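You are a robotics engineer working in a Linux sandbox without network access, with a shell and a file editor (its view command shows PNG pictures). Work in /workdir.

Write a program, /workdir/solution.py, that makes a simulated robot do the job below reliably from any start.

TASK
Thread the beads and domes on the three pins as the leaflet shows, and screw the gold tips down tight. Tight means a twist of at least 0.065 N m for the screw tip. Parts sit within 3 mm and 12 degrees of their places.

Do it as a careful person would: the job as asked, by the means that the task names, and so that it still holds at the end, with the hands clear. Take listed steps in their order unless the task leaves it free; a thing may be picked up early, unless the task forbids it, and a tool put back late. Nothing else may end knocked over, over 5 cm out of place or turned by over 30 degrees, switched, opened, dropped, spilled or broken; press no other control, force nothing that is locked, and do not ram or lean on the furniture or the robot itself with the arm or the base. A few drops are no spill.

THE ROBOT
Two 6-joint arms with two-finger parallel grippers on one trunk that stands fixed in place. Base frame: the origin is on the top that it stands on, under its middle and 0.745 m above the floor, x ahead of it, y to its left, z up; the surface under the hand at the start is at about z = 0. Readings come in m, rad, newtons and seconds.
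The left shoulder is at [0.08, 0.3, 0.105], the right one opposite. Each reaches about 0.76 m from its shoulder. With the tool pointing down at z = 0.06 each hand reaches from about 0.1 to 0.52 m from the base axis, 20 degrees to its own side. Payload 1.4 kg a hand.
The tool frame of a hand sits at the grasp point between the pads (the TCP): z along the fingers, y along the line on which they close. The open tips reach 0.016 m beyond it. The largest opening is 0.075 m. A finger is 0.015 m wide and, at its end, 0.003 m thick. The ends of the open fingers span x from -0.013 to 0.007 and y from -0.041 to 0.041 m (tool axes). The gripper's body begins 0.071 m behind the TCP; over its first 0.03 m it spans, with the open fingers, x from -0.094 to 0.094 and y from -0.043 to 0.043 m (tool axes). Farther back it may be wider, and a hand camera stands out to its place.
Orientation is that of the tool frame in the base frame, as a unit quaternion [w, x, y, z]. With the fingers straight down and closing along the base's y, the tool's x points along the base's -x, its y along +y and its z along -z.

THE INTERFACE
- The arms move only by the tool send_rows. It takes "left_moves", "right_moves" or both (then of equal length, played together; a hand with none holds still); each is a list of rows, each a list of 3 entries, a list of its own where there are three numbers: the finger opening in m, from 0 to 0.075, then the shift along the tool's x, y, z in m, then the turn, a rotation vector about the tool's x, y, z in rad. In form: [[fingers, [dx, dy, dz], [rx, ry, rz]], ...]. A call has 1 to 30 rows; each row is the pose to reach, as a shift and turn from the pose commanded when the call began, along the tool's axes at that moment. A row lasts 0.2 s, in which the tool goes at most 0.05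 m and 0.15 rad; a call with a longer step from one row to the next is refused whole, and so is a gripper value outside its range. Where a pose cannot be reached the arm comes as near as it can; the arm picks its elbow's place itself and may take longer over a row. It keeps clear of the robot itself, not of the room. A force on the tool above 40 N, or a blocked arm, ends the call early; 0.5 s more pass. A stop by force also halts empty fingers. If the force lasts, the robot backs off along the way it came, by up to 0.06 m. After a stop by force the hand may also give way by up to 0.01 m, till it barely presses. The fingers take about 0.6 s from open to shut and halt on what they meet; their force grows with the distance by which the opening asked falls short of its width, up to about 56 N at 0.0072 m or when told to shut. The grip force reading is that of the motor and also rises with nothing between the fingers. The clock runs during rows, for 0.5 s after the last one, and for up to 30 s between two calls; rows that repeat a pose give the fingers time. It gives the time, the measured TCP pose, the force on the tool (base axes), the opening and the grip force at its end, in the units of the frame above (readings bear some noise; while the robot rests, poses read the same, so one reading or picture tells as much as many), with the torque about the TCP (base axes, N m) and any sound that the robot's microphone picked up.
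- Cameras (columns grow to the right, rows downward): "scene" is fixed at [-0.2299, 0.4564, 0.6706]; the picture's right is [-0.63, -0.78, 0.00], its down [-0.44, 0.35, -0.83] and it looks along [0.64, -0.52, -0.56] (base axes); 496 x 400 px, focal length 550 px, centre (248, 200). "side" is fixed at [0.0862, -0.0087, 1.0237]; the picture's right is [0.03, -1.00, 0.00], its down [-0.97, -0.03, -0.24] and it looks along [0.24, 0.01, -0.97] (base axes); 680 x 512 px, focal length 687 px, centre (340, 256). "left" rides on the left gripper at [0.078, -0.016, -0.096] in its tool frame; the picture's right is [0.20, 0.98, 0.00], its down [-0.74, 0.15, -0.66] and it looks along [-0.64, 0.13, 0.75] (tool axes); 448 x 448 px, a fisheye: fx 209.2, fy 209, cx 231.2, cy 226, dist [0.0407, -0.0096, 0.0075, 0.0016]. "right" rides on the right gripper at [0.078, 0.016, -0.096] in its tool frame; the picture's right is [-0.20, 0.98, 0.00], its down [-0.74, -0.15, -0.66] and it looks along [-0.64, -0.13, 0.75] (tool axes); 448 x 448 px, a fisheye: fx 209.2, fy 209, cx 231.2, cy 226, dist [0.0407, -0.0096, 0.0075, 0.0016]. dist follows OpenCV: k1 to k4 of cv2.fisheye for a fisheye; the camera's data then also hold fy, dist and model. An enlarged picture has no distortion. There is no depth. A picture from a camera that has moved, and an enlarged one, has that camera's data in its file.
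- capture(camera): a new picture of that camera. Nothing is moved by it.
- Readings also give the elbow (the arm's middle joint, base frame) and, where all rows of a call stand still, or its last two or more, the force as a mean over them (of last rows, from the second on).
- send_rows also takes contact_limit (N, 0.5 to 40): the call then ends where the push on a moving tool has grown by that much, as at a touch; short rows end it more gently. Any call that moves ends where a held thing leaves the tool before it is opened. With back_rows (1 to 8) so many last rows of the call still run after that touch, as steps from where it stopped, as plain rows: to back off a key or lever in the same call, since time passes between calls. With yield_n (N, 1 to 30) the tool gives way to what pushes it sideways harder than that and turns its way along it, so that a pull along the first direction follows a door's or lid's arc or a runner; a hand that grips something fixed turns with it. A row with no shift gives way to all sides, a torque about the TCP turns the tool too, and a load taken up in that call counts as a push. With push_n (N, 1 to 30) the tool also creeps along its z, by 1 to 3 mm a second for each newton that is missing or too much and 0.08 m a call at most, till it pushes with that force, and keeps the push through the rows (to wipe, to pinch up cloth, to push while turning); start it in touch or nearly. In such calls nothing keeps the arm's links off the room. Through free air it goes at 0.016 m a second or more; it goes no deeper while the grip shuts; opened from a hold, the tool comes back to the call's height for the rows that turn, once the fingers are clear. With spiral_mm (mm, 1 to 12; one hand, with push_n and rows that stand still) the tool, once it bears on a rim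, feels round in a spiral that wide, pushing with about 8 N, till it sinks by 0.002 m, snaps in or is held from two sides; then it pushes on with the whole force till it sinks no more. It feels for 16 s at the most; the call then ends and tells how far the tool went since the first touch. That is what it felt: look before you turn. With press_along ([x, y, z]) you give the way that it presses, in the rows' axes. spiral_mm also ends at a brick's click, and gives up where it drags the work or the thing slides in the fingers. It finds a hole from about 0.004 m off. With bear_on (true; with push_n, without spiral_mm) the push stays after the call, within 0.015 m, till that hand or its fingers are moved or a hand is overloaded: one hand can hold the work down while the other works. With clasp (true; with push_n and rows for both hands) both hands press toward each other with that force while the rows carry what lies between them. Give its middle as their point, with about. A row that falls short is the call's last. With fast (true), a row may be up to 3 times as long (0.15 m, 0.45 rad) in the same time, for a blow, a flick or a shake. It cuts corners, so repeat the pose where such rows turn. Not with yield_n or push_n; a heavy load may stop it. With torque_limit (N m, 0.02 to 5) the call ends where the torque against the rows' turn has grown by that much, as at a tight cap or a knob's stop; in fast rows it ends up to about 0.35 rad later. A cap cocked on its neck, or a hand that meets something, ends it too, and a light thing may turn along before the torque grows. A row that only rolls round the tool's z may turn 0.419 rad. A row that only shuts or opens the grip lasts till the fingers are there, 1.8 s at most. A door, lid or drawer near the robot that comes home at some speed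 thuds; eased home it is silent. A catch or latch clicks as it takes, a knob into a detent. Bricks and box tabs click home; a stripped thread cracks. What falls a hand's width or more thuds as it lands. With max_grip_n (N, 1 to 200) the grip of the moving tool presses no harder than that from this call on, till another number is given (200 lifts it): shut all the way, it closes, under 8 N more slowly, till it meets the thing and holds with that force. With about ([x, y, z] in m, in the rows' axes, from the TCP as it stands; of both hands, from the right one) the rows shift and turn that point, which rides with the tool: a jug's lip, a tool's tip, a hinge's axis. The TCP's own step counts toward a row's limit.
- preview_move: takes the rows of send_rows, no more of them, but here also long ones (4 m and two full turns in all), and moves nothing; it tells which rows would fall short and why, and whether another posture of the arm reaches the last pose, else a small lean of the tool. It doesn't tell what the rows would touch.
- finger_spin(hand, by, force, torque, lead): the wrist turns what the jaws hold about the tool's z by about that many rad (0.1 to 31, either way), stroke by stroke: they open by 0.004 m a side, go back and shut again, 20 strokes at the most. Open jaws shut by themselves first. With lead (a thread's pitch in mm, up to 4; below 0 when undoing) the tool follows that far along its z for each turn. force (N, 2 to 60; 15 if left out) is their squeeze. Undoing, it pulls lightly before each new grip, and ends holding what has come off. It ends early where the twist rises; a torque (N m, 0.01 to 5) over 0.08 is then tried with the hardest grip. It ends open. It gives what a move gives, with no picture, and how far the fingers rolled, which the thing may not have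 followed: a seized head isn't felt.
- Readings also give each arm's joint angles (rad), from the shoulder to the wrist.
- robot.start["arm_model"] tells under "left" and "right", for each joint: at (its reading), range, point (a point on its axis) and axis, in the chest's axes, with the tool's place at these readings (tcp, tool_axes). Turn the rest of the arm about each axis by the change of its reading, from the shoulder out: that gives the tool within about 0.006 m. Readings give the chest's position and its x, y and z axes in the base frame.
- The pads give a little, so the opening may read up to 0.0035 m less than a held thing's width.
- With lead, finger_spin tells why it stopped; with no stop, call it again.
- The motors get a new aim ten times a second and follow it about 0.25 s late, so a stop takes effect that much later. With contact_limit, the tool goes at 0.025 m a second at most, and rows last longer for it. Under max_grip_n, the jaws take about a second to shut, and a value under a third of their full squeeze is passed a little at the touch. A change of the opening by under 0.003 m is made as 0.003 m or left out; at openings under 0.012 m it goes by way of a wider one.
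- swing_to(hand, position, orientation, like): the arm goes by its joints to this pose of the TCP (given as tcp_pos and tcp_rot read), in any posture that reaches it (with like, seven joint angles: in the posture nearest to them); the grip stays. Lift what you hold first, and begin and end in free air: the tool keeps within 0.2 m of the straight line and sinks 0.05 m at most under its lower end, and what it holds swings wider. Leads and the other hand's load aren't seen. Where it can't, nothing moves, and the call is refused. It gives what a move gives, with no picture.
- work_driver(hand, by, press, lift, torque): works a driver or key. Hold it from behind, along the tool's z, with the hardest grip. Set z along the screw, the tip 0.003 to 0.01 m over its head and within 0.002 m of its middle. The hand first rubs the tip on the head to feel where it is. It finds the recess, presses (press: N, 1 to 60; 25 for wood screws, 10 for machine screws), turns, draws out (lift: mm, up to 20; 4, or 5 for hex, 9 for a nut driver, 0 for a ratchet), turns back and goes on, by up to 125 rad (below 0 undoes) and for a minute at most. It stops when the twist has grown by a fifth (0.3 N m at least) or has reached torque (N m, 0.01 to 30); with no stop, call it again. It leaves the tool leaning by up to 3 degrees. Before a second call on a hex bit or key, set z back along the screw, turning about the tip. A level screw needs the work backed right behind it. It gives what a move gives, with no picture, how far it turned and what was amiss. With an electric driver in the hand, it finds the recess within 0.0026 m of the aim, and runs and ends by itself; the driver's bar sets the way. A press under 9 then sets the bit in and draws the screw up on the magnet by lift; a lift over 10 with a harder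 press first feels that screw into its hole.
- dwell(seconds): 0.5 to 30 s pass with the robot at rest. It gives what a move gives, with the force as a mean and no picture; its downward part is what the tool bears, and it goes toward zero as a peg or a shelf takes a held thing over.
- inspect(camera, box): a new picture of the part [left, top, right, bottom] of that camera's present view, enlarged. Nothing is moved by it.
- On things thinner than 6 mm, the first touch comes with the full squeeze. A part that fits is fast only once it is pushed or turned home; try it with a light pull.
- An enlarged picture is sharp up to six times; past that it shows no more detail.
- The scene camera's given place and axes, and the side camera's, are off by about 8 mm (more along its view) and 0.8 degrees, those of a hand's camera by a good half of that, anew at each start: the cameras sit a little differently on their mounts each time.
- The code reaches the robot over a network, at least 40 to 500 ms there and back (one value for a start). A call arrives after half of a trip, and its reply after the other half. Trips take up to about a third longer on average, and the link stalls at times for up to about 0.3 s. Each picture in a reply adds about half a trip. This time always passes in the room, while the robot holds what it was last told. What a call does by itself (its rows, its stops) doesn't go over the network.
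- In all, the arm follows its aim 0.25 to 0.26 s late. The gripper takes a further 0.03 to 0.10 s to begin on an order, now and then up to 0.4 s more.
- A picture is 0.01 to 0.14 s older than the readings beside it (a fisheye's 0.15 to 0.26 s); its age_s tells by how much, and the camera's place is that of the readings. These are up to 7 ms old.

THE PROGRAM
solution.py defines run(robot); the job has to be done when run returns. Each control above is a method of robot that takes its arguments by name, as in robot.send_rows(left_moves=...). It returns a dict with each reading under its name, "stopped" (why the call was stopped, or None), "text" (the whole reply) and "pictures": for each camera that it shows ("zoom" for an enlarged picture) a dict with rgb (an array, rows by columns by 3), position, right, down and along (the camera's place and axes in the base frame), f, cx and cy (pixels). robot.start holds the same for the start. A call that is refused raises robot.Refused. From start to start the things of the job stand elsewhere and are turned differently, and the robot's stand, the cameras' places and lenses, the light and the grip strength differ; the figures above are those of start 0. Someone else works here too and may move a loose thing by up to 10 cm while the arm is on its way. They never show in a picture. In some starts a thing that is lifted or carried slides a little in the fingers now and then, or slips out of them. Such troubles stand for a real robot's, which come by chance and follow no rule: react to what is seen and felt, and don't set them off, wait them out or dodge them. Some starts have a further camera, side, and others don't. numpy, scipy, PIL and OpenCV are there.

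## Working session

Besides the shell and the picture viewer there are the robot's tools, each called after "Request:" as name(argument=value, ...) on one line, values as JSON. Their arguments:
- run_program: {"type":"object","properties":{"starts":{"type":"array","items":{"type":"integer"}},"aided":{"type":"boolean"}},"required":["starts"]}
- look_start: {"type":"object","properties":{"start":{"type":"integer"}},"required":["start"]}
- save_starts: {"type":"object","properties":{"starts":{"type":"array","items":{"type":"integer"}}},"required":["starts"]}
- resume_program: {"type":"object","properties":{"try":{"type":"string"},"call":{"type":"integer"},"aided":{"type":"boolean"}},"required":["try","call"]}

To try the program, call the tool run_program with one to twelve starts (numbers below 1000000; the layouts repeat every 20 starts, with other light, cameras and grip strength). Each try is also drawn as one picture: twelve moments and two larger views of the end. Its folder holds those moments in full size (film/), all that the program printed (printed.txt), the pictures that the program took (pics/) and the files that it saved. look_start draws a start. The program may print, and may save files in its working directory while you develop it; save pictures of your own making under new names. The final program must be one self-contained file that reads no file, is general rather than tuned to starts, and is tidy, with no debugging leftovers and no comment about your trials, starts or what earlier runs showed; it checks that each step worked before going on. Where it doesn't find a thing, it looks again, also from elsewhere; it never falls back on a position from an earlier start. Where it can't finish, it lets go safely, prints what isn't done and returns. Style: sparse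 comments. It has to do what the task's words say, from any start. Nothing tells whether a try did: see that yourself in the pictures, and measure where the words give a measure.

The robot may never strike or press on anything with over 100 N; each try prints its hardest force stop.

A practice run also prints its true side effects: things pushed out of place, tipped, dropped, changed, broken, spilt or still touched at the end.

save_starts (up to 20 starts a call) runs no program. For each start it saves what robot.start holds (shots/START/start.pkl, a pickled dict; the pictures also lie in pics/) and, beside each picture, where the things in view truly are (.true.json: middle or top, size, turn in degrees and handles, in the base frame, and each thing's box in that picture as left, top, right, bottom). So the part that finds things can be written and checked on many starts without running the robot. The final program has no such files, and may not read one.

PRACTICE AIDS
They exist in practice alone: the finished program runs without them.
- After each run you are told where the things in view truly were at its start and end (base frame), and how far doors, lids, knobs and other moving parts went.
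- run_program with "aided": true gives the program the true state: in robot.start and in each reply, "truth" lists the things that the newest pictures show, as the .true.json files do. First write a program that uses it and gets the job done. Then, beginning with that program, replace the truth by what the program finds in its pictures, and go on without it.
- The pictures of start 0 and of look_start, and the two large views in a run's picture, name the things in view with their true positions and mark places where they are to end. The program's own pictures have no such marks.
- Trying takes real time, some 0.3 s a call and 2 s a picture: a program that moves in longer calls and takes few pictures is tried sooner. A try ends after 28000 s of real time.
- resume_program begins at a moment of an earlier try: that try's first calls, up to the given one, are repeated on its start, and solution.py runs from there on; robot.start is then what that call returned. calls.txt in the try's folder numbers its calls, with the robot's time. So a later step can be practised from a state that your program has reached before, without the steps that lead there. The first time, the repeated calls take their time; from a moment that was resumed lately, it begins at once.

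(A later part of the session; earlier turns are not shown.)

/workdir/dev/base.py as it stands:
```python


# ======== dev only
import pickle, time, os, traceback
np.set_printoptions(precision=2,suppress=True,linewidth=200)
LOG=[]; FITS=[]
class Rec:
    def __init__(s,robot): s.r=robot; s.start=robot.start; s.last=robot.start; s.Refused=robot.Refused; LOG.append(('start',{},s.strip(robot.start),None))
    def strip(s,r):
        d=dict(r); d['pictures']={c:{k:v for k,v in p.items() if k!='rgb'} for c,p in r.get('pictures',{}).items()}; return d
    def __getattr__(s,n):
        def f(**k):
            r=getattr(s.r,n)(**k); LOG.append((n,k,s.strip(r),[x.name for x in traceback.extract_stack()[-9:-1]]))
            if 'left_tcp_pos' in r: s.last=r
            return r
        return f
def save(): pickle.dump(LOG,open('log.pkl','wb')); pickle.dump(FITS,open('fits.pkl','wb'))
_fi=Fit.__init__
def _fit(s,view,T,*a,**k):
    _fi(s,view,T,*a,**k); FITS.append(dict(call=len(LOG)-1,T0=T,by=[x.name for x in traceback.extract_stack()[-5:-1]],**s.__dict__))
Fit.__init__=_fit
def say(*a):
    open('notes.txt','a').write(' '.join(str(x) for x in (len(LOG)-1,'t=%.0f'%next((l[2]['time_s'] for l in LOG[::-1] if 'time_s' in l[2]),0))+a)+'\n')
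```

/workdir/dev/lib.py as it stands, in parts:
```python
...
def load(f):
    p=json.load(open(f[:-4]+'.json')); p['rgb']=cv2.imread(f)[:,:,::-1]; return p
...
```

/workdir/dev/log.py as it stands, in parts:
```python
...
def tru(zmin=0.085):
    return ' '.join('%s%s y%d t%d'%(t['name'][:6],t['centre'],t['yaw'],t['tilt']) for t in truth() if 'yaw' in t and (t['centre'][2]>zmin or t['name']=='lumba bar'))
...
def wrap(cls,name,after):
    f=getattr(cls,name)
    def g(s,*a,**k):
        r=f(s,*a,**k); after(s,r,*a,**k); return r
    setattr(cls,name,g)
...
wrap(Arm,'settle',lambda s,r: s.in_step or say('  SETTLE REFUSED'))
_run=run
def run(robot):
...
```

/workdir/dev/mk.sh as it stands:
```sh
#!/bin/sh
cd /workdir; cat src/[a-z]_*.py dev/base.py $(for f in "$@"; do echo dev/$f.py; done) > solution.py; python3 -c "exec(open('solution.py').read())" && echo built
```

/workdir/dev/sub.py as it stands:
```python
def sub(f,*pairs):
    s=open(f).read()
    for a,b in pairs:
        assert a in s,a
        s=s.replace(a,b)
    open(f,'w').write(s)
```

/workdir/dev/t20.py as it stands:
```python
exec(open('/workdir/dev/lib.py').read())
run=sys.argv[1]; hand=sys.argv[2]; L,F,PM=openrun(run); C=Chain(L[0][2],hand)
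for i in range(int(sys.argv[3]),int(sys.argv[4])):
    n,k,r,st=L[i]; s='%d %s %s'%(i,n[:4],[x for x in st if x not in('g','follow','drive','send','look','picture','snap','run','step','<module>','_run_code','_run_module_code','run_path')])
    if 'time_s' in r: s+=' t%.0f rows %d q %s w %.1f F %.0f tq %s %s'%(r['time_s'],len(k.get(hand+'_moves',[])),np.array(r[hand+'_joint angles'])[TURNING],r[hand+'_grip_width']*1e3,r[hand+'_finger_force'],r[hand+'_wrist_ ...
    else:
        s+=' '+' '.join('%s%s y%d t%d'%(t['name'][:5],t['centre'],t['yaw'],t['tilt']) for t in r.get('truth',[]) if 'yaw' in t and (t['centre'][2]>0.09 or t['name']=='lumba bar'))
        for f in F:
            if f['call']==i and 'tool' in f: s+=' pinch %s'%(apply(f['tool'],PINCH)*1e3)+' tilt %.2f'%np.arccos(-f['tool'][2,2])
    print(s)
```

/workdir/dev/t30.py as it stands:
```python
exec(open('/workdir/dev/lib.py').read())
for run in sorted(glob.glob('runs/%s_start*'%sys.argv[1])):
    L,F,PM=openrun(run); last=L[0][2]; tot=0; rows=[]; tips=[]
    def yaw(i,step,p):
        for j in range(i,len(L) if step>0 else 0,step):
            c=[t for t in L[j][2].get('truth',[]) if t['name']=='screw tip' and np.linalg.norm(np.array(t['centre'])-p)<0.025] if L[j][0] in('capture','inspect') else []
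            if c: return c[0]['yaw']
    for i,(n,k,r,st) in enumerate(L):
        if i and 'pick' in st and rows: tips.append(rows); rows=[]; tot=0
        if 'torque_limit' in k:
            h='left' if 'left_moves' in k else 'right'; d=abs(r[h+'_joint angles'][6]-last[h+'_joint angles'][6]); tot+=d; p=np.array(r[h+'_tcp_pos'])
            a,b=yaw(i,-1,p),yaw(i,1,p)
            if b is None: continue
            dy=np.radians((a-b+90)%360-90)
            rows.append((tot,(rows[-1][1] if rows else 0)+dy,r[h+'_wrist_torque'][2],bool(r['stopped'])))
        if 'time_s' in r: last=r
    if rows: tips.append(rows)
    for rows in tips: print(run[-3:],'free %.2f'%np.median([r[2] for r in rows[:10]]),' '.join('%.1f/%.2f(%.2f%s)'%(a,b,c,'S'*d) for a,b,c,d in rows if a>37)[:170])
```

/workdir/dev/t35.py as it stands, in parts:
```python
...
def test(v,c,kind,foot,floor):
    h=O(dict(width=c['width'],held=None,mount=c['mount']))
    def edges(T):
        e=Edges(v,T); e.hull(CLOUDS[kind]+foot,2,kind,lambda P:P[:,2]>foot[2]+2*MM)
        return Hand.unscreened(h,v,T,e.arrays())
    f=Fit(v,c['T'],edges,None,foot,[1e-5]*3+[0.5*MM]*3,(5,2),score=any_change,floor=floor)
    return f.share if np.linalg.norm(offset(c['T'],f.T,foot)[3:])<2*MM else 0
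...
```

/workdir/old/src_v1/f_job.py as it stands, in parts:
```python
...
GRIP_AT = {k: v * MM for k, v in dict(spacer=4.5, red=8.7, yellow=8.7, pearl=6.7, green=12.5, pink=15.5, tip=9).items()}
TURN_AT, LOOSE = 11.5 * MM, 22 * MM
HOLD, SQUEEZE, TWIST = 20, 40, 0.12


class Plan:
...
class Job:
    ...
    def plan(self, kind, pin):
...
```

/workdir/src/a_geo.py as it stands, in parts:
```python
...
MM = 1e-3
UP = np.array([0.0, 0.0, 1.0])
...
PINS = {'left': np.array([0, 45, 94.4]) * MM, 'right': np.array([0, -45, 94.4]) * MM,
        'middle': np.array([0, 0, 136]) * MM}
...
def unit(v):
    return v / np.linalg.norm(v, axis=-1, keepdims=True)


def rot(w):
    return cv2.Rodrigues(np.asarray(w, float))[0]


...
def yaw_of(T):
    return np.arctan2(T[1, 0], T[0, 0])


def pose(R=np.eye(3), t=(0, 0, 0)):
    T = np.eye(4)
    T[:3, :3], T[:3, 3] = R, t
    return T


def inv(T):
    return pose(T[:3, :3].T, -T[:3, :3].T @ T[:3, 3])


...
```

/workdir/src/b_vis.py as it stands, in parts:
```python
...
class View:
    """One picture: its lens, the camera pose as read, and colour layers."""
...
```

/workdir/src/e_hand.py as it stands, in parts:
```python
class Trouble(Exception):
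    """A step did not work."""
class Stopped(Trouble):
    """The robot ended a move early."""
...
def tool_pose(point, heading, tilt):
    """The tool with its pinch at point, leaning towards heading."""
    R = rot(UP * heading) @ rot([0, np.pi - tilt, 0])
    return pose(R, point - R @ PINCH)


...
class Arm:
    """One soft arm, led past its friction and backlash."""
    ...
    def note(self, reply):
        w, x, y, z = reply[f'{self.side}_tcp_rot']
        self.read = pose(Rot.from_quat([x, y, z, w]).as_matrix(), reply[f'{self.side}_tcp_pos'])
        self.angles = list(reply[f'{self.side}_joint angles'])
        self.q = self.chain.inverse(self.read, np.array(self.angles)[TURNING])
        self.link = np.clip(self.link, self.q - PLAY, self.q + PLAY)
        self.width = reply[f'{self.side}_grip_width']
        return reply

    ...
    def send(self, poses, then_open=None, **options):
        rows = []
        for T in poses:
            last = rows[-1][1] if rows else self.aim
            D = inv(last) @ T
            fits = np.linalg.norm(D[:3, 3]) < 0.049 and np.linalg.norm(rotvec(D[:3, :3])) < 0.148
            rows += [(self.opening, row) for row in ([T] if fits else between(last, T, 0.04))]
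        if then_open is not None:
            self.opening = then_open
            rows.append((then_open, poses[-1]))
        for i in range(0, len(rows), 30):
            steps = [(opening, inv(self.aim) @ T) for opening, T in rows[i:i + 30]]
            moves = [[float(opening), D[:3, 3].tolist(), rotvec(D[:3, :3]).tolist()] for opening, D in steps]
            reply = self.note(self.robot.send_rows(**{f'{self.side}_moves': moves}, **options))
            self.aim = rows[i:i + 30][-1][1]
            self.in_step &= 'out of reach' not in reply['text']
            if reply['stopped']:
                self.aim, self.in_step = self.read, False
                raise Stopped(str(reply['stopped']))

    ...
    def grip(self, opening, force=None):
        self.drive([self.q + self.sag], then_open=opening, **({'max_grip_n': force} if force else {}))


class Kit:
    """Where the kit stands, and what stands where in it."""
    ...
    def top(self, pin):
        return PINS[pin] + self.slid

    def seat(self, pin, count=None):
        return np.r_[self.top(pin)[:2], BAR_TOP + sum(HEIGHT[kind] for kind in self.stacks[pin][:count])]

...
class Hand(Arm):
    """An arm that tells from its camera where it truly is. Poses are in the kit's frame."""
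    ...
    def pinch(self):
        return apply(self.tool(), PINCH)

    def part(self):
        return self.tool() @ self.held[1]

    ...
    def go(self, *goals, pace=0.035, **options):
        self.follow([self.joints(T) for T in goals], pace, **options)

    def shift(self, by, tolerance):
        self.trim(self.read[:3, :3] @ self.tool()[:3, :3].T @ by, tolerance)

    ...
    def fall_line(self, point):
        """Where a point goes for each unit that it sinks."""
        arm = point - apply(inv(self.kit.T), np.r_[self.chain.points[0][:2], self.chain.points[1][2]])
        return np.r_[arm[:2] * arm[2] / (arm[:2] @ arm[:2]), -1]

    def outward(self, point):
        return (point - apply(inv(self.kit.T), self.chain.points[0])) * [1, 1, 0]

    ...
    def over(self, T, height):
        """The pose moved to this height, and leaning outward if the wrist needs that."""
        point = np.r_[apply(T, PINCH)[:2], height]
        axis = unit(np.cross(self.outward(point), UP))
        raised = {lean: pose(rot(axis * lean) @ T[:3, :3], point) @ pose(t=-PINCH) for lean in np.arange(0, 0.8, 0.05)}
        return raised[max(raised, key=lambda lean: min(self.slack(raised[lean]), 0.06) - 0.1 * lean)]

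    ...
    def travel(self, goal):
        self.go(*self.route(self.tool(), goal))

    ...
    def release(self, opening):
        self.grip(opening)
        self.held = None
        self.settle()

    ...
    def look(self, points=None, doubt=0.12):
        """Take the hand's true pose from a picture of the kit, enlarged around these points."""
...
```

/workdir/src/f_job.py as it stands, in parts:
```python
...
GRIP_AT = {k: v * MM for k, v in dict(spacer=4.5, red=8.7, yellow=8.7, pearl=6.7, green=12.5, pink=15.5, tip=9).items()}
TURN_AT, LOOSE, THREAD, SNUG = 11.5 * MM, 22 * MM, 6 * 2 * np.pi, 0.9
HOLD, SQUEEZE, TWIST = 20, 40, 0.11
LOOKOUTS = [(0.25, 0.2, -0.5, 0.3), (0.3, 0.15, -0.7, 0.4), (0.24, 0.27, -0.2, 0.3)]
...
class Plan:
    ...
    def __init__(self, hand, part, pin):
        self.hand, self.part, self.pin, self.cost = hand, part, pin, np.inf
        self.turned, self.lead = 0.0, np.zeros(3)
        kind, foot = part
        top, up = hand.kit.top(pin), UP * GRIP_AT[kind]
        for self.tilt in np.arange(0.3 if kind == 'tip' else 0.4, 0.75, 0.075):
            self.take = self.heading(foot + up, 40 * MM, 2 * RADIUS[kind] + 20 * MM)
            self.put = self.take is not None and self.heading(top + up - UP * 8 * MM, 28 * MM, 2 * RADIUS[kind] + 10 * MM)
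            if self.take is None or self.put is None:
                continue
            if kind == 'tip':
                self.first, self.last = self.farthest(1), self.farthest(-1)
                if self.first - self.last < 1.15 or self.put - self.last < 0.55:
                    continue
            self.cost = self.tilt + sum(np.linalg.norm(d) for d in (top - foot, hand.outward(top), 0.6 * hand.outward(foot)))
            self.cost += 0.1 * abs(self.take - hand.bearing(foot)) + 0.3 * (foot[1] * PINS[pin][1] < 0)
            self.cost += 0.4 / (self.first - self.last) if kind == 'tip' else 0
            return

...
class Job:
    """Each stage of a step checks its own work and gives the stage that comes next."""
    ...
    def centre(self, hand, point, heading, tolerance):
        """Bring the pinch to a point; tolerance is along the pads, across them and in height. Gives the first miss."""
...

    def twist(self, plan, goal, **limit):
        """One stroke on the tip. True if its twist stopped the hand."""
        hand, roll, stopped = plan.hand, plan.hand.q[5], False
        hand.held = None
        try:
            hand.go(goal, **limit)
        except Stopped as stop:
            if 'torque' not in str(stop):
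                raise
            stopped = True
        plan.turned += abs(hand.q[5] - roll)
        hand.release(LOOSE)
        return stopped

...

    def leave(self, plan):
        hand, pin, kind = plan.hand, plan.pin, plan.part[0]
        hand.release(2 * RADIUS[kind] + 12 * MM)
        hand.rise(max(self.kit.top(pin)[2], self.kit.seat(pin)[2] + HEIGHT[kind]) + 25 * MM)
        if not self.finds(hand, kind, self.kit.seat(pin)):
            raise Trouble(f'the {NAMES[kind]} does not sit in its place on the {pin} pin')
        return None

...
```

```bash
cd /workdir; sed -i "s/if 'torque_limit' in k:/if i and 'twist' in st and 'go' in st:/" dev/t30.py; python3 dev/t30.py 021; python3 dev/t20.py runs/021_start139 right 228 256 | cut -c1-230
```

```text
120 free 0.06 38.5/37.79(0.12) 38.7/37.94(-0.21S) 39.6/38.19(0.22)
120 free 0.07 38.4/37.66(0.12) 39.0/38.05(-0.15S) 39.9/38.10(0.20)
120 free 0.08 37.7/37.26(0.07) 39.7/38.59(-0.13S) 40.6/38.61(0.21)
130 free 0.06 38.4/37.75(0.12) 38.7/37.94(-0.13S) 39.6/38.15(0.19)
130 free 0.05 38.5/37.59(0.10) 38.9/37.80(-0.14S) 39.8/38.01(0.19)
130 free 0.03 39.6/37.73(0.10) 40.2/38.22(-0.17S) 41.2/38.38(0.17)
137 free 0.08 38.4/37.75(0.13) 38.7/37.94(-0.22S) 39.6/38.26(0.21)
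137 free 0.06 38.6/37.63(0.16) 38.9/37.80(-0.18S) 39.8/38.12(0.22)
137 free 0.07 37.6/34.98(0.11) 40.6/37.75(0.09) 41.1/38.19(-0.13S) 42.1/38.47(0.20)
139 free 0.06 38.2/37.73(0.11) 38.4/37.93(-0.21S) 39.3/38.12(0.20)
139 free 0.07 37.7/37.75(-0.13S) 38.6/38.17(0.16)
139 free 0.07 37.3/36.88(0.07) 38.8/38.38(-0.19S) 39.7/38.69(0.23)
228 capt ['screw', 'stroke', 'centre'] screw[0.342, -0.02, 0.1] y-65 t0 lumba[0.338, 0.025, 0.076] y-85 t0 pinch [ -0.49 -44.82  98.48] tilt 0.30
229 send ['screw', 'stroke', 'grip'] t326 rows 2 q [ 0.73  0.51  1.23  1.4   1.25 -1.47] w 12.0 F 38 tq [0.01, -0.07, 0.02] 
230 send ['screw', 'stroke', 'twist', 'go'] t334 rows 27 q [0.78 0.52 1.22 1.41 1.85 1.36] w 12.0 F 38 tq [0.15, 0.01, 0.08] 
231 send ['screw', 'stroke', 'twist', 'release', 'grip'] t335 rows 2 q [0.78 0.52 1.22 1.41 1.84 1.36] w 22.0 F 0 tq [0.03, 0.01, 0.01] 
232 send ['screw', 'stroke', 'go'] t341 rows 27 q [ 0.73  0.52  1.23  1.4   1.25 -1.47] w 22.0 F 0 tq [-0.04, -0.11, -0.08] 
233 capt ['screw', 'stroke', 'centre'] screw[0.342, -0.02, 0.1] y134 t0 lumba[0.338, 0.025, 0.076] y-85 t0 pinch [ -0.18 -45.16  98.11] tilt 0.30
234 send ['screw', 'stroke', 'grip'] t343 rows 2 q [ 0.73  0.52  1.23  1.4   1.25 -1.47] w 12.0 F 38 tq [-0.03, -0.03, 0.02] 
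235 send ['screw', 'stroke', 'twist', 'go'] t351 rows 27 q [0.78 0.53 1.22 1.41 1.84 1.36] w 12.0 F 38 tq [0.07, 0.06, 0.09] 
236 send ['screw', 'stroke', 'twist', 'release', 'grip'] t352 rows 2 q [0.78 0.53 1.22 1.41 1.84 1.36] w 22.0 F 0 tq [0.03, 0.0, -0.02] 
237 send ['screw', 'stroke', 'go'] t358 rows 27 q [ 0.73  0.52  1.23  1.4   1.25 -1.47] w 22.0 F 0 tq [-0.04, -0.09, -0.05] 
238 capt ['screw', 'stroke', 'centre'] screw[0.342, -0.02, 0.099] y-26 t0 lumba[0.338, 0.024, 0.076] y-85 t0 pinch [ -0.19 -44.33  98.63] tilt 0.30
239 send ['screw', 'stroke', 'grip'] t360 rows 2 q [ 0.73  0.52  1.23  1.4   1.25 -1.47] w 12.3 F 38 tq [0.01, -0.02, 0.0] 
240 send ['screw', 'stroke', 'twist', 'go'] t368 rows 27 q [0.78 0.52 1.22 1.4  1.85 1.36] w 12.3 F 38 tq [0.03, 0.02, 0.06] 
241 send ['screw', 'stroke', 'twist', 'release', 'grip'] t369 rows 2 q [0.78 0.52 1.22 1.4  1.85 1.36] w 22.2 F 0 tq [0.01, -0.01, -0.01] 
242 send ['screw', 'stroke', 'go'] t375 rows 27 q [ 0.72  0.52  1.23  1.4   1.25 -1.46] w 22.2 F 0 tq [-0.04, -0.07, -0.07] 
243 capt ['screw', 'stroke', 'centre'] screw[0.343, -0.02, 0.099] y174 t0 lumba[0.339, 0.024, 0.076] y-84 t0 pinch [ -0.01 -46.15  98.22] tilt 0.30
244 send ['screw', 'stroke', 'grip'] t377 rows 2 q [ 0.73  0.51  1.23  1.4   1.26 -1.46] w 12.0 F 38 tq [0.02, -0.02, -0.01] 
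245 send ['screw', 'stroke', 'twist', 'go'] t384 rows 27 q [0.78 0.52 1.22 1.41 1.85 1.36] w 12.0 F 38 tq [0.12, -0.02, 0.06] 
246 send ['screw', 'stroke', 'twist', 'release', 'grip'] t385 rows 2 q [0.78 0.52 1.22 1.41 1.84 1.36] w 22.0 F 0 tq [0.02, 0.02, 0.03] 
247 send ['screw', 'stroke', 'go'] t391 rows 27 q [ 0.73  0.52  1.22  1.41  1.25 -1.47] w 22.0 F 0 tq [-0.01, -0.08, -0.04] 
248 capt ['screw', 'stroke', 'centre'] screw[0.342, -0.02, 0.099] y14 t0 lumba[0.338, 0.025, 0.076] y-85 t0 pinch [  0.06 -44.61  98.89] tilt 0.30
249 send ['screw', 'stroke', 'grip'] t393 rows 2 q [ 0.73  0.52  1.22  1.41  1.25 -1.47] w 12.0 F 38 tq [0.04, -0.04, -0.02] 
250 send ['screw', 'stroke', 'twist', 'go'] t401 rows 27 q [0.78 0.52 1.23 1.4  1.85 1.36] w 12.0 F 38 tq [0.08, 0.03, 0.07] 
251 send ['screw', 'stroke', 'twist', 'release', 'grip'] t402 rows 2 q [0.78 0.52 1.23 1.4  1.84 1.36] w 22.0 F 0 tq [0.03, -0.02, -0.03] 
252 send ['screw', 'stroke', 'go'] t408 rows 27 q [ 0.73  0.52  1.22  1.41  1.25 -1.46] w 22.0 F 0 tq [-0.04, -0.08, -0.04] 
253 capt ['screw', 'stroke', 'centre'] screw[0.343, -0.021, 0.099] y-146 t0 lumba[0.339, 0.024, 0.076] y-84 t0 pinch [  0.16 -43.81  99.02] tilt 0.30
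254 send ['screw', 'stroke', 'grip'] t410 rows 2 q [ 0.73  0.52  1.22  1.41  1.25 -1.46] w 12.3 F 38 tq [0.01, -0.03, -0.01] 
255 send ['screw', 'stroke', 'twist', 'go'] t417 rows 27 q [0.78 0.52 1.23 1.4  1.85 1.36] w 12.3 F 37 tq [0.04, 0.03, 0.06] 
```

```bash
cd /workdir; ls runs/020_start139; cat > dev/t38.py <<'E'
exec(open('/workdir/dev/t35.py').read().split('floors=')[0])
for c in cases:
    if c['kind']!='tip' or c['P'][:,2].mean()<0.06: continue
    v=View(load(c['pic'])); kit=Kit(); kit.stacks=c['stacks']; kit.slid=c['slid']
    foot=min([kit.seat(p) for p in PINS],key=lambda p:np.linalg.norm(p[:2]-c['P'].mean(0)[:2]))
    print(c['run'][-3:],c['call'],np.array([test(v,c,'tip',foot+UP*l*MM,0.045) for l in (-3,-2,-1,0,1,2,3)]))
E
python3 dev/t38.py
```

```text
calls.txt
film
film.png
fits.pkl
log.pkl
notes.txt
pics
printed.txt
solution.py
132 274 [0.71 0.72 0.73 0.71 0.76 0.   0.13]
132 387 [0.69 0.71 0.71 0.72 0.77 0.78 0.  ]
132 659 [0.59 0.58 0.65 0.68 0.72 0.29 0.37]
133 265 [0.58 0.56 0.56 0.61 0.68 0.42 0.36]
133 376 [0.44 0.73 0.8  0.8  0.79 0.   0.  ]
133 662 [0.59 0.77 0.84 0.83 0.81 0.   0.39]
134 270 [0.65 0.68 0.51 0.62 0.63 0.49 0.37]
134 378 [0.49 0.64 0.66 0.63 0.68 0.74 0.  ]
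134 644 [0.64 0.74 0.74 0.68 0.76 0.   0.18]
135 258 [0.63 0.65 0.68 0.74 0.75 0.   0.3 ]
135 368 [0.57 0.68 0.73 0.78 0.78 0.81 0.  ]
135 652 [0.47 0.65 0.66 0.7  0.74 0.   0.24]
136 286 [0.59 0.65 0.68 0.75 0.79 0.62 0.39]
136 390 [0.53 0.71 0.75 0.8  0.82 0.88 0.  ]
136 663 [0.36 0.65 0.74 0.76 0.79 0.   0.17]
138 280 [0.68 0.69 0.72 0.79 0.87 0.82 0.  ]
138 388 [0.53 0.57 0.59 0.64 0.72 0.69 0.  ]
138 662 [0.54 0.7  0.8  0.79 0.81 0.8  0.  ]
139 257 [0.67 0.69 0.71 0.77 0.8  0.81 0.33]
139 420 [0.62 0.78 0.83 0.83 0.82 0.8  0.  ]
140 296 [0.44 0.6  0.59 0.67 0.61 0.37 0.31]
140 412 [0.57 0.75 0.78 0.83 0.84 0.9  0.  ]
140 702 [0.39 0.6  0.67 0.72 0.73 0.71 0.  ]
141 314 [0.52 0.63 0.67 0.7  0.69 0.   0.29]
141 421 [0.6  0.6  0.67 0.73 0.79 0.74 0.  ]
141 732 [0.57 0.64 0.78 0.75 0.76 0.   0.29]
144 274 [0.63 0.65 0.7  0.77 0.72 0.   0.  ]
144 375 [0.59 0.61 0.61 0.66 0.73 0.65 0.  ]
144 652 [0.61 0.61 0.73 0.75 0.75 0.4  0.38]
151 279 [0.51 0.6  0.63 0.56 0.64 0.38 0.36]
151 389 [0.57 0.6  0.67 0.71 0.68 0.76 0.  ]
151 648 [0.56 0.57 0.71 0.71 0.73 0.29 0.28]
```

```bash
cd /workdir; cat > /tmp/p2.py <<'E'
exec(open('/workdir/dev/sub.py').read())
s=open('src/f_job.py').read()
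a=s.index("    def twist(self, plan, goal"); b=s.index("    def leave(self, plan):")
s=s[:a]+'''    def turn(self, plan, goal, **limit):
        """Turn the gripped tip, note its twist and let go. True if the twist stopped the hand."""
        hand, before, stopped = plan.hand, plan.hand.read, False
        hand.held = None
        try:
            hand.go(goal, **limit)
        except Stopped as stop:
            if 'torque' not in str(stop):
                raise
            stopped = True
        plan.turned += yaw_of(before @ inv(hand.read))
        plan.twists.append(hand.torque[2])
        hand.release(LOOSE)
        return stopped

    def stroke(self, plan, last, **limit):
        hand, point = plan.hand, self.kit.seat(plan.pin) + UP * TURN_AT
        hand.go(tool_pose(point + plan.lead, plan.first, plan.tilt))
        plan.lead = np.clip(plan.lead - 0.4 * self.centre(hand, point, plan.first, (2.5, 2.2, 2.5)), -4 * MM, 4 * MM)
        hand.grip(0, SQUEEZE)
        if hand.width < 10 * MM:
            raise Trouble(f'the fingers did not close on the tip on the {plan.pin} pin')
        aside = rot(UP * (last - plan.first)) @ (hand.pinch() - point)
        return self.turn(plan, tool_pose(point + aside - UP * MM, last, plan.tilt), **limit)

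    def screw(self, plan):
        hand, pin, stopped = plan.hand, plan.pin, False
        if hand.held:
            foot = np.r_[self.kit.top(pin)[:2], hand.part()[2, 3] - 2 * MM]
            self.turn(plan, hand.holding(foot, plan.last), torque_limit=STOP_AT)
        else:
            hand.opening, around = LOOSE, tool_pose(self.kit.seat(pin) + UP * TURN_AT, plan.put, plan.tilt)
            hand.travel(hand.over(around, self.kit.seat(pin)[2] + 45 * MM))
            hand.look()
            hand.go(around, pace=0.01)
        hand.look()
        while plan.turned < 1.6 * THREAD:
            if not stopped and plan.turned < 1.15 * THREAD:
                stopped = self.stroke(plan, plan.last, torque_limit=STOP_AT)
                continue
            # A stop draws the tip back a little, so the twist is made and measured in a short stroke that runs out.
            stopped = self.stroke(plan, plan.first - SNUGS[len(plan.twists) % len(SNUGS)])
            if plan.turned > 0.9 * THREAD and plan.twists[-1] - np.median(plan.twists[:9]) > TIGHT:
                return self.leave
        print(f'Not done: the tip on the {pin} pin does not get tight.')
        return self.leave

'''+s[b:]
open('src/f_job.py','w').write(s)
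sub('src/f_job.py',
("TURN_AT, LOOSE, THREAD, SNUG = 11.5 * MM, 22 * MM, 6 * 2 * np.pi, 0.9\nHOLD, SQUEEZE, TWIST = 20, 40, 0.11",
 "TURN_AT, LOOSE = 11.5 * MM, 22 * MM\nTHREAD, SNUGS = 6 * 2 * np.pi, (0.8, 0.95, 1.1)  # rad\nHOLD, SQUEEZE = 20, 40  # N\nSTOP_AT, TIGHT = 0.11, 0.085  # N m, above the twist of a tip that runs freely"),
("self.turned, self.lead = 0.0, np.zeros(3)","self.turned, self.twists, self.lead = 0.0, [], np.zeros(3)"))
sub('src/e_hand.py',("        self.width = reply[f'{self.side}_grip_width']\n        return reply","        self.width, self.torque = reply[f'{self.side}_grip_width'], reply[f'{self.side}_wrist_torque']"))
sub('dev/log.py',("_run=run","""wrap(Job,'screw',lambda s,r,p: say('SCREW',p.pin,'%.1f'%p.turned,np.array(p.twists)))
_run=run"""))
E
python3 /tmp/p2.py; cat > dev/cock.py <<'E'
STEPS=[('tip','right'),('tip','left')]
_h=Hand.holding
def holding(s,foot,heading):
    a=np.radians(7 if foot[1]<0 else 13)
    R=rot(unit(np.cross(s.outward(foot),UP))*a)
    return pose(R,foot-R@foot)@_h(s,foot,heading)
Hand.holding=holding
import inspect as _i
def align(self, hand, pin, heading, bias):
        near, fall = False, hand.fall_line(self.kit.top(pin))
        for _ in range(10):
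            if not near:
                hand.go(hand.holding(self.kit.top(pin) + bias + UP * 6 * MM, heading), pace=0.005)
            gap = self.gap(hand, pin) - bias
            near = np.hypot(*gap[:2]) < 8 * MM
            if near and np.linalg.norm(gap + gap[2] * fall) < 0.7 * MM and gap[2] < 8 * MM:
                return gap[2]
            if near:
                hand.shift(-gap - np.clip(gap[2], 3 * MM, 6 * MM) * fall, 0.35 * MM)
        raise Trouble('x')
Job.align=align
THREAD=7
wrap(Job,'centre',lambda s,r,*a: say('   true',tru()))
E
dev/mk.sh log cock
```

```text
built
```

Request:
run_program(starts=[3], aided=true)

```text
start 3: the program ran to its end; ended at 4 s after 2 calls; force stops 0; side effects: none; picture: runs/022_start3/film.png
truly, at the start (base frame, m): spacer bead middle [0.271, 0.099, 0.023], turned -96.0 degrees; silk bead middle [0.33, 0.093, 0.028], turned -96.0 degrees; small dome middle [0.401, 0.096, 0.027], turned -96.0 degrees; spacer bead middle [0.275, 0.143, 0.023], turned -96.0 degrees; silk bead middle [0.335, 0.138, 0.028], turned -96.0 degrees; small dome middle [0.377, -0.153, 0.027], turned -96.0 degrees; spacer bead middle [0.279, 0.188, 0.023], turned -96.0 degrees; silk bead middle [0.304, -0.181, 0.028], turned -96.0 degrees; pearl bead middle [0.299, -0.226, 0.026], turned -96.0 degrees; silk bead middle [0.308, -0.136, 0.028], turned -96.0 degrees; spacer bead middle [0.248, -0.13, 0.023], turned -96.0 degrees; large dome middle [0.407, 0.161, 0.028], turned -96.0 degrees; screw tip middle [0.371, -0.213, 0.03], turned -96.0 degrees; screw tip middle [0.366, -0.257, 0.03], turned -96.0 degrees; screw tip middle [0.24, -0.22, 0.03], turned -96.0 degrees; orange t-shirt middle [0.375, 0.414,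 0.032], its own corners (two of the hem, then the upper outer ends) [[0.296, 0.418, 0.001], [0.368, 0.419, 0.001], [0.414, 0.311, 0.001], [0.328, 0.496, 0.001]], the middle of its top edge [0.456, 0.384, 0.005], 20% lying open
truly, at the end (base frame, m): spacer bead middle [0.271, 0.099, 0.023], turned -96.0 degrees; silk bead middle [0.33, 0.093, 0.028], turned -96.0 degrees; small dome middle [0.401, 0.096, 0.027], turned -96.0 degrees; spacer bead middle [0.275, 0.143, 0.023], turned -96.0 degrees; silk bead middle [0.335, 0.138, 0.028], turned -96.0 degrees; small dome middle [0.377, -0.153, 0.027], turned -96.0 degrees; spacer bead middle [0.279, 0.188, 0.023], turned -96.0 degrees; silk bead middle [0.304, -0.181, 0.028], turned -96.0 degrees; pearl bead middle [0.299, -0.226, 0.026], turned -96.0 degrees; silk bead middle [0.308, -0.136, 0.028], turned -96.0 degrees; spacer bead middle [0.248, -0.13, 0.023], turned -96.0 degrees; large dome middle [0.407, 0.161, 0.028], turned -96.0 degrees; screw tip middle [0.371, -0.213, 0.03], turned -96.0 degrees; screw tip middle [0.366, -0.257, 0.03], turned -96.0 degrees; screw tip middle [0.24, -0.22, 0.03], turned -96.0 degrees; lumba bar middle [0.309, -0.021, 0.076], turned -96.0 degrees
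CRASH
```

```bash
cd /workdir; tail -12 runs/022_start3/notes.txt
```

```text
    ~~~~~~~~~~~^^^^^^^^^^^^^^^^^^^^^^^^^^^^^^^^^^^^^^
  File "solution.py", line 634, in follow
    self.drive(rows + rows[-1:] * 4, **options)
    ~~~~~~~~~~^^^^^^^^^^^^^^^^^^^^^^^^^^^^^^^^^
  File "solution.py", line 621, in drive
    self.send([self.chain.forward(q)[0] for q in np.clip(joints, self.chain.low, self.chain.high)], **options)
    ~~~~~~~~~^^^^^^^^^^^^^^^^^^^^^^^^^^^^^^^^^^^^^^^^^^^^^^^^^^^^^^^^^^^^^^^^^^^^^^^^^^^^^^^^^^^^^^^^^^^^^^^^^
  File "solution.py", line 615, in send
    self.in_step &= 'out of reach' not in reply['text']
                                          ~~~~~^^^^^^^^
TypeError: 'NoneType' object is not subscriptable
```

```bash
cd /workdir; python3 - <<'E'
exec(open('/workdir/dev/sub.py').read())
sub('src/e_hand.py',("""            reply = self.note(self.robot.send_rows(**{f'{self.side}_moves': moves}, **options))
""","""            reply = self.robot.send_rows(**{f'{self.side}_moves': moves}, **options)
            self.note(reply)
"""))
E
dev/mk.sh log cock
```

```text
built
```

Request:
run_program(starts=[3], aided=true)

```text
start 3: the program ran to its end; ended at 16 s after 10 calls; force stops 0; side effects: none; picture: runs/023_start3/film.png
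truly, at the start (base frame, m): spacer bead middle [0.271, 0.099, 0.023], turned -96.0 degrees; silk bead middle [0.33, 0.093, 0.028], turned -96.0 degrees; small dome middle [0.401, 0.096, 0.027], turned -96.0 degrees; spacer bead middle [0.275, 0.143, 0.023], turned -96.0 degrees; silk bead middle [0.335, 0.138, 0.028], turned -96.0 degrees; small dome middle [0.377, -0.153, 0.027], turned -96.0 degrees; spacer bead middle [0.279, 0.188, 0.023], turned -96.0 degrees; silk bead middle [0.304, -0.181, 0.028], turned -96.0 degrees; pearl bead middle [0.299, -0.226, 0.026], turned -96.0 degrees; silk bead middle [0.308, -0.136, 0.028], turned -96.0 degrees; spacer bead middle [0.248, -0.13, 0.023], turned -96.0 degrees; large dome middle [0.407, 0.161, 0.028], turned -96.0 degrees; screw tip middle [0.371, -0.213, 0.03], turned -96.0 degrees; screw tip middle [0.366, -0.257, 0.03], turned -96.0 degrees; screw tip middle [0.24, -0.22, 0.03], turned -96.0 degrees; orange t-shirt middle [0.375, 0.414, 0.032], its own corners (two of the hem, then the upper outer ends) [[0.296, 0.418, 0.001], [0.368, 0.419, 0.001], [0.414, 0.311, 0.001], [0.328, 0.496, 0.001]], the middle of its top edge [0.456, 0.384, 0.005], 20% lying open
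truly, at the end (base frame, m): spacer bead middle [0.271, 0.099, 0.023], turned -96.0 degrees; silk bead middle [0.33, 0.093, 0.028], turned -96.0 degrees; small dome middle [0.401, 0.096, 0.027], turned -96.0 degrees; spacer bead middle [0.275, 0.143, 0.023], turned -96.0 degrees; silk bead middle [0.335, 0.138, 0.028], turned -96.0 degrees; small dome middle [0.377, -0.153, 0.027], turned -96.0 degrees; spacer bead middle [0.279, 0.188, 0.023], turned -96.0 degrees; silk bead middle [0.304, -0.181, 0.028], turned -96.0 degrees; pearl bead middle [0.299, -0.226, 0.026], turned -96.0 degrees; silk bead middle [0.308, -0.136, 0.028], turned -96.0 degrees; spacer bead middle [0.248, -0.13, 0.023], turned -96.0 degrees; large dome middle [0.407, 0.161, 0.028], turned -96.0 degrees; screw tip middle [0.371, -0.213, 0.03], turned -96.0 degrees; screw tip middle [0.366, -0.257, 0.03], turned -96.0 degrees; screw tip middle [0.24, -0.22, 0.03], turned -96.0 degrees; orange t-shirt middle [0.375, 0.414, 0.032], its own corners (two of the hem, then the upper outer ends) [[0.296, 0.418, 0.001], [0.368, 0.419, 0.001], [0.414, 0.311, 0.001], [0.328, 0.496, 0.001]], the middle of its top edge [0.456, 0.384, 0.005], 20% lying open
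Gave up: no screw tip is within reach. Not done: screw tip on the right pin, screw tip on the left pin
```

```bash
cd /workdir; cat >> dev/cock.py <<'E'
_s=Kit.seat
def seat(s,pin,count=None):
    return _s(s,pin,count) if _i.stack()[1].function=='kit_edges' else np.r_[s.top(pin)[:2],0.0885]
Kit.seat=seat
E
sed -i "s/_i.stack()\[1\].function/__import__('sys')._getframe(1).f_code.co_name/" dev/cock.py; dev/mk.sh log cock
```

```text
built
```

Request:
run_program(starts=[3], aided=true)

```text
start 3: the program ran to its end; ended at 264 s after 143 calls; force stops 0; side effects: none; picture: runs/024_start3/film.png
truly, at the start (base frame, m): spacer bead middle [0.271, 0.099, 0.023], turned -96.0 degrees; silk bead middle [0.33, 0.093, 0.028], turned -96.0 degrees; small dome middle [0.401, 0.096, 0.027], turned -96.0 degrees; spacer bead middle [0.275, 0.143, 0.023], turned -96.0 degrees; silk bead middle [0.335, 0.138, 0.028], turned -96.0 degrees; small dome middle [0.377, -0.153, 0.027], turned -96.0 degrees; spacer bead middle [0.279, 0.188, 0.023], turned -96.0 degrees; silk bead middle [0.304, -0.181, 0.028], turned -96.0 degrees; pearl bead middle [0.299, -0.226, 0.026], turned -96.0 degrees; silk bead middle [0.308, -0.136, 0.028], turned -96.0 degrees; spacer bead middle [0.248, -0.13, 0.023], turned -96.0 degrees; large dome middle [0.407, 0.161, 0.028], turned -96.0 degrees; screw tip middle [0.371, -0.213, 0.03], turned -96.0 degrees; screw tip middle [0.366, -0.257, 0.03], turned -96.0 degrees; screw tip middle [0.24, -0.22, 0.03], turned -96.0 degrees; orange t-shirt middle [0.375, 0.414, 0.032], its own corners (two of the hem, then the upper outer ends) [[0.296, 0.418, 0.001], [0.368, 0.419, 0.001], [0.414, 0.311, 0.001], [0.328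, 0.496, 0.001]], the middle of its top edge [0.456, 0.384, 0.005], 20% lying open
truly, at the end (base frame, m): spacer bead middle [0.271, 0.099, 0.023], turned -96.0 degrees; silk bead middle [0.33, 0.093, 0.028], turned -96.0 degrees; small dome middle [0.401, 0.096, 0.027], turned -96.0 degrees; spacer bead middle [0.275, 0.143, 0.023], turned -96.0 degrees; silk bead middle [0.335, 0.138, 0.028], turned -96.0 degrees; small dome middle [0.377, -0.153, 0.027], turned -96.0 degrees; spacer bead middle [0.279, 0.188, 0.023], turned -96.0 degrees; silk bead middle [0.304, -0.181, 0.028], turned -96.0 degrees; pearl bead middle [0.299, -0.226, 0.026], turned -96.0 degrees; silk bead middle [0.308, -0.136, 0.028], turned -96.0 degrees; spacer bead middle [0.248, -0.13, 0.023], turned -96.0 degrees; large dome middle [0.407, 0.161, 0.028], turned -96.0 degrees; screw tip middle [0.305, -0.065, 0.1], turned -27.0 degrees; screw tip middle [0.366, -0.257, 0.03], turned -96.0 degrees; screw tip middle [0.314, 0.024, 0.1], turned 30.0 degrees; orange t-shirt middle [0.375, 0.414, 0.032], its own corners (two of the hem, then the upper outer ends) [[0.296, 0.418, 0.001], [0.368, 0.419, 0.001], [0.414, 0.311, 0.001], [0.328, 0.496, 0.001]], the middle of its top edge [0.456, 0.384, 0.005], 20% lying open
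Not done: the tip on the right pin does not get tight.
Not done: the tip on the left pin does not get tight.
```

```bash
cd /workdir; grep -v -E "shift|swing" runs/024_start3/notes.txt | cut -c1-170
```

```text
3 t=4 calib left 0.86/163
4 t=4 KIT PUT [311.6 -26.1] -5.2
4 t=4 survey left True [311.6 -26.1]
8 t=11 calib right 0.83/164
9 t=11 survey right True [311.6 -26.1]
10 t=16 PLAN tip right right [80.0 -185.0 19.0] tilt 0.30 slid 0.0
12 t=19   ! look jump [-2.5 -12.3 -8.0] 0.91/259
13 t=19   sees tip True 0.90/76 [-0.1 -0.1 0.1]
15 t=22    true 
19 t=28   held [1.0 -0.2 -0.5] [-17.2 -0.2] w 12.2 -> [0.8 -0.2 -0.6] [-17.7 -0.1] w 12.2 0.74/62
21 t=31   ! look jump [-8.2 8.6 -0.5] 0.94/506
23 t=33   gap [0.4 -1.4 5.9] lean [-4.6 -5.0] 0.90/412 0.95/42
25 t=35   gap [0.7 -0.5 6.1] lean [-4.5 -5.4] 0.91/428 0.91/40
28 t=37   gap [0.7 -0.1 5.9] lean [-4.2 -5.3] 0.90/423 0.93/41
30 t=40   gap [0.6 0.0 -3.9] lean [-3.3 -4.2] 0.86/369 0.92/44
38 t=55    true screw [0.305, -0.066, 0.101] y-148 t0 lumba [0.309, -0.021, 0.076] y-96 t0
43 t=71    true screw [0.305, -0.066, 0.101] y52 t0 lumba [0.309, -0.021, 0.076] y-96 t0
48 t=88    true screw [0.305, -0.065, 0.1] y-108 t0 lumba [0.31, -0.02, 0.076] y-96 t0
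53 t=104    true screw [0.305, -0.065, 0.1] y91 t0 lumba [0.309, -0.02, 0.076] y-96 t0
58 t=113    true screw [0.305, -0.066, 0.1] y36 t0 lumba [0.309, -0.021, 0.076] y-96 t0
61 t=119 SCREW right 11.8 [0.02 0.01 0.07 0.02 0.03 0.07]
65 t=123   sees tip True 0.74/61 [-0.1 0.0 0.1]
65 t=123 PLAN tip left right [-50.0 -205.0 19.0] tilt 0.30 slid 0.0
67 t=128   ! look jump [0.2 -4.0 10.3] 0.90/250
68 t=128   sees tip True 0.91/69 [-0.1 0.0 0.1]
73 t=133    true screw [0.305, -0.066, 0.1] y-27 t0 lumba [0.309, -0.021, 0.076] y-96 t0
77 t=138   held [0.5 -0.2 0.7] [-17.0 0.8] w 12.5 -> [0.3 -0.2 0.6] [-18.3 0.5] w 12.5 0.75/66
81 t=146   gap [0.5 3.3 5.0] lean [-6.8 -11.2] 0.92/470 0.91/39
89 t=155   gap [0.4 -0.7 5.1] lean [-7.7 -10.6] 0.90/468 0.93/39
93 t=159   gap [0.3 0.5 5.0] lean [-7.3 -10.8] 0.90/464 0.95/40
95 t=162   held [0.2 -0.1 0.7] [-18.0 0.1] w 12.5 -> [0.6 0.1 0.1] [-21.5 0.3] w 12.5 0.72/34
95 t=162   gap [0.1 0.3 -3.9] lean [-4.4 -7.1] 0.81/338 0.72/34
100 t=176   ! look jump [-2.0 -0.6 -7.3] 0.87/499
105 t=181    true screw [0.305, -0.066, 0.1] y-26 t0 screw [0.314, 0.024, 0.101] y-106 t0 lumba [0.309, -0.021, 0.076] y-96 t0
118 t=206    true screw [0.304, -0.066, 0.1] y-27 t0 screw [0.314, 0.024, 0.101] y99 t0 lumba [0.309, -0.021, 0.076] y-96 t0
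123 t=222    true screw [0.305, -0.065, 0.1] y-27 t0 screw [0.314, 0.024, 0.1] y-57 t0 lumba [0.309, -0.021, 0.076] y-96 t0
128 t=238    true screw [0.305, -0.065, 0.1] y-27 t0 screw [0.314, 0.024, 0.1] y148 t0 lumba [0.309, -0.021, 0.076] y-96 t0
133 t=246    true screw [0.305, -0.065, 0.1] y-27 t0 screw [0.314, 0.024, 0.1] y94 t0 lumba [0.309, -0.02, 0.076] y-96 t0
136 t=252 SCREW left 11.5 [0.05 0.1  0.06 0.04 0.07 0.08]
139 t=255   ! look jump [-1.2 -0.3 -6.6] 0.90/463
140 t=255   sees tip True 0.73/63 [-0.1 0.3 0.4]
```

```bash
cd /workdir; cat > dev/fault.py <<'E'
STEPS=[('spacer','left'),('spacer','right'),('red','right'),('green','right'),('tip','right'),('pearl','middle'),('red','left')]
DONE=set()
def once(k):
    if k in DONE: return False
    DONE.add(k); say('INJECT',k); return True
CUR=[None]
wrap(Job,'choose',lambda s,p,*a: CUR.__setitem__(0,a))
_rise=Hand.rise
def rise(s,h,**k):
    if s.held and CUR[0]==('spacer','left') and once('a'):
        Arm.grip(s,0.03); _rise(s,h,**k); Arm.grip(s,0,20); return
    _rise(s,h,**k)
Hand.rise=rise
_sink=Hand.sink
def sink(s,d):
    _sink(s,d)
    if CUR[0] in(('spacer','right'),('tip','right'),('pearl','middle')) and once(CUR[0]):
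        Arm.grip(s,0.024); s.held=None; raise Trouble('slipped')
Hand.sink=sink
_al=Job.align
def align(s,hand,*a):
    if CUR[0]==('red','right') and once('e'): hand.in_step=False; raise Stopped('force')
    if CUR[0]==('red','left'): raise Trouble('never')
    return _al(s,hand,*a)
Job.align=align
_st=Job.stroke
def stroke(s,plan,*a,**k):
    r=_st(s,plan,*a,**k)
    if plan.turned>20 and once('f'): raise Trouble('mid screw')
    return r
Job.stroke=stroke
_ce=Job.centre
def centre(s,hand,*a):
    r=_ce(s,hand,*a)
    if CUR[0]==('green','right') and once('g'): hand.grip(0,20); raise Trouble('pick')
    return r
Job.centre=centre
E
dev/mk.sh log fault
```

```text
built
```

Request:
run_program(starts=[27,39], aided=true)

```text
start 27: the program ran to its end; ended at 767 s after 399 calls; force stops 0; side effects: none; picture: runs/025_start27/film.png
truly, at the start (base frame, m): spacer bead middle [0.187, 0.088, 0.023], turned -93.0 degrees; silk bead middle [0.247, 0.085, 0.028], turned -93.0 degrees; small dome middle [0.318, 0.092, 0.027], turned -93.0 degrees; spacer bead middle [0.189, 0.133, 0.023], turned -93.0 degrees; silk bead middle [0.249, 0.13, 0.028], turned -93.0 degrees; small dome middle [0.306, -0.158, 0.027], turned -93.0 degrees; spacer bead middle [0.192, 0.178, 0.023], turned -93.0 degrees; silk bead middle [0.234, -0.19, 0.028], turned -93.0 degrees; pearl bead middle [0.232, -0.235, 0.026], turned -93.0 degrees; silk bead middle [0.236, -0.145, 0.028], turned -93.0 degrees; spacer bead middle [0.176, -0.142, 0.023], turned -93.0 degrees; large dome middle [0.321, 0.157, 0.028], turned -93.0 degrees; screw tip middle [0.303, -0.218, 0.03], turned -93.0 degrees; screw tip middle [0.3, -0.263, 0.03], turned -93.0 degrees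; screw tip middle [0.172, -0.232, 0.03], turned -93.0 degrees; orange t-shirt middle [0.276, 0.408, 0.032], its own corners (two of the hem, then the upper outer ends) [[0.197, 0.408, 0.001], [0.269, 0.412, 0.001], [0.32, 0.307, 0.001], [0.225, 0.488, 0.001]], the middle of its top edge [0.358, 0.382, 0.005], 20% lying open
truly, at the end (base frame, m): spacer bead middle [0.234, 0.015, 0.05], turned -97.0 degrees; silk bead middle [0.248, 0.084, 0.028], turned -92.0 degrees; small dome middle [0.318, 0.092, 0.027], turned -93.0 degrees; spacer bead middle [0.19, 0.133, 0.023], turned -93.0 degrees; silk bead middle [0.249, 0.13, 0.028], turned -93.0 degrees; small dome middle [0.229, -0.075, 0.079], turned -72.0 degrees; spacer bead middle [0.192, 0.178, 0.023], turned -93.0 degrees; silk bead middle [0.234, -0.19, 0.028], turned -93.0 degrees; pearl bead middle [0.232, -0.03, 0.053], turned -14.0 degrees; silk bead middle [0.229, -0.075, 0.063], turned -69.0 degrees; spacer bead middle [0.229, -0.075, 0.05], turned -52.0 degrees; large dome middle [0.321, 0.156, 0.028], turned -93.0 degrees; screw tip middle [0.229, -0.075, 0.098], turned -73.0 degrees; screw tip middle [0.3, -0.263, 0.03], turned -93.0 degrees; screw tip middle [0.172, -0.232, 0.03], turned -93.0 degrees; orange t-shirt middle [0.276, 0.408, 0.032], its own corners (two of the hem, then the upper outer ends) [[0.197, 0.408, 0.001], [0.269, 0.412, 0.001], [0.32, 0.307, 0.001], [0.225, 0.488, 0.001]], the middle of its top edge [0.358, 0.382, 0.005], 20% lying open
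Gave up: never. Not done: red bead on the left pin

start 39: the program ran to its end; ended at 891 s after 387 calls; force stops 0; side effects: none; picture: runs/025_start39/film.png
truly, at the start (base frame, m): spacer bead middle [0.277, 0.134, 0.023], turned -84.0 degrees; silk bead middle [0.337, 0.14, 0.028], turned -84.0 degrees; small dome middle [0.406, 0.157, 0.027], turned -84.0 degrees; spacer bead middle [0.273, 0.178, 0.023], turned -84.0 degrees; silk bead middle [0.332, 0.184, 0.028], turned -84.0 degrees; small dome middle [0.43, -0.092, 0.027], turned -84.0 degrees; spacer bead middle [0.268, 0.223, 0.023], turned -84.0 degrees; silk bead middle [0.364, -0.134, 0.028], turned -84.0 degrees; pearl bead middle [0.369, -0.179, 0.026], turned -84.0 degrees; silk bead middle [0.36, -0.089, 0.028], turned -84.0 degrees; spacer bead middle [0.3, -0.095, 0.023], turned -84.0 degrees; large dome middle [0.399, 0.221, 0.028], turned -84.0 degrees; screw tip middle [0.436, -0.152, 0.03], turned -84.0 degrees; screw tip middle [0.441, -0.197, 0.03], turned -84.0 degrees; screw tip middle [0.309, -0.185, 0.03], turned -84.0 degrees; orange t-shirt middle [0.318, 0.464, 0.032], its own corners (two of the hem, then the upper outer ends) [[0.239, 0.451, 0.001], [0.311, 0.467, 0.001], [0.376, 0.37, 0.001], [0.256, 0.535, 0.001]], the middle of its top edge [0.403, 0.449, 0.005], 20% lying open
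truly, at the end (base frame, m): spacer bead middle [0.335, 0.07, 0.05], turned -89.0 degrees; silk bead middle [0.337, 0.14, 0.028], turned -85.0 degrees; small dome middle [0.406, 0.157, 0.027], turned -84.0 degrees; spacer bead middle [0.273, 0.178, 0.023], turned -84.0 degrees; silk bead middle [0.332, 0.184, 0.028], turned -84.0 degrees; small dome middle [0.343, -0.02, 0.079], turned 123.0 degrees; spacer bead middle [0.268, 0.223, 0.023], turned -84.0 degrees; silk bead middle [0.364, -0.134, 0.028], turned -84.0 degrees; pearl bead middle [0.338, 0.025, 0.053], turned -56.0 degrees; silk bead middle [0.343, -0.02, 0.063], turned 25.0 degrees; spacer bead middle [0.343, -0.02, 0.05], turned -17.0 degrees; large dome middle [0.399, 0.221, 0.028], turned -84.0 degrees; screw tip middle [0.436, -0.152, 0.03], turned -84.0 degrees; screw tip middle [0.441, -0.197, 0.03], turned -84.0 degrees; screw tip middle [0.342, -0.02, 0.098], turned -89.0 degrees; orange t-shirt middle [0.318, 0.464, 0.032], its own corners (two of the hem, then the upper outer ends) [[0.239, 0.451, 0.001], [0.311, 0.467, 0.001], [0.376, 0.37, 0.001], [0.256, 0.535, 0.001]], the middle of its top edge [0.403, 0.449, 0.005], 20% lying open
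Gave up: never. Not done: red bead on the left pin
```

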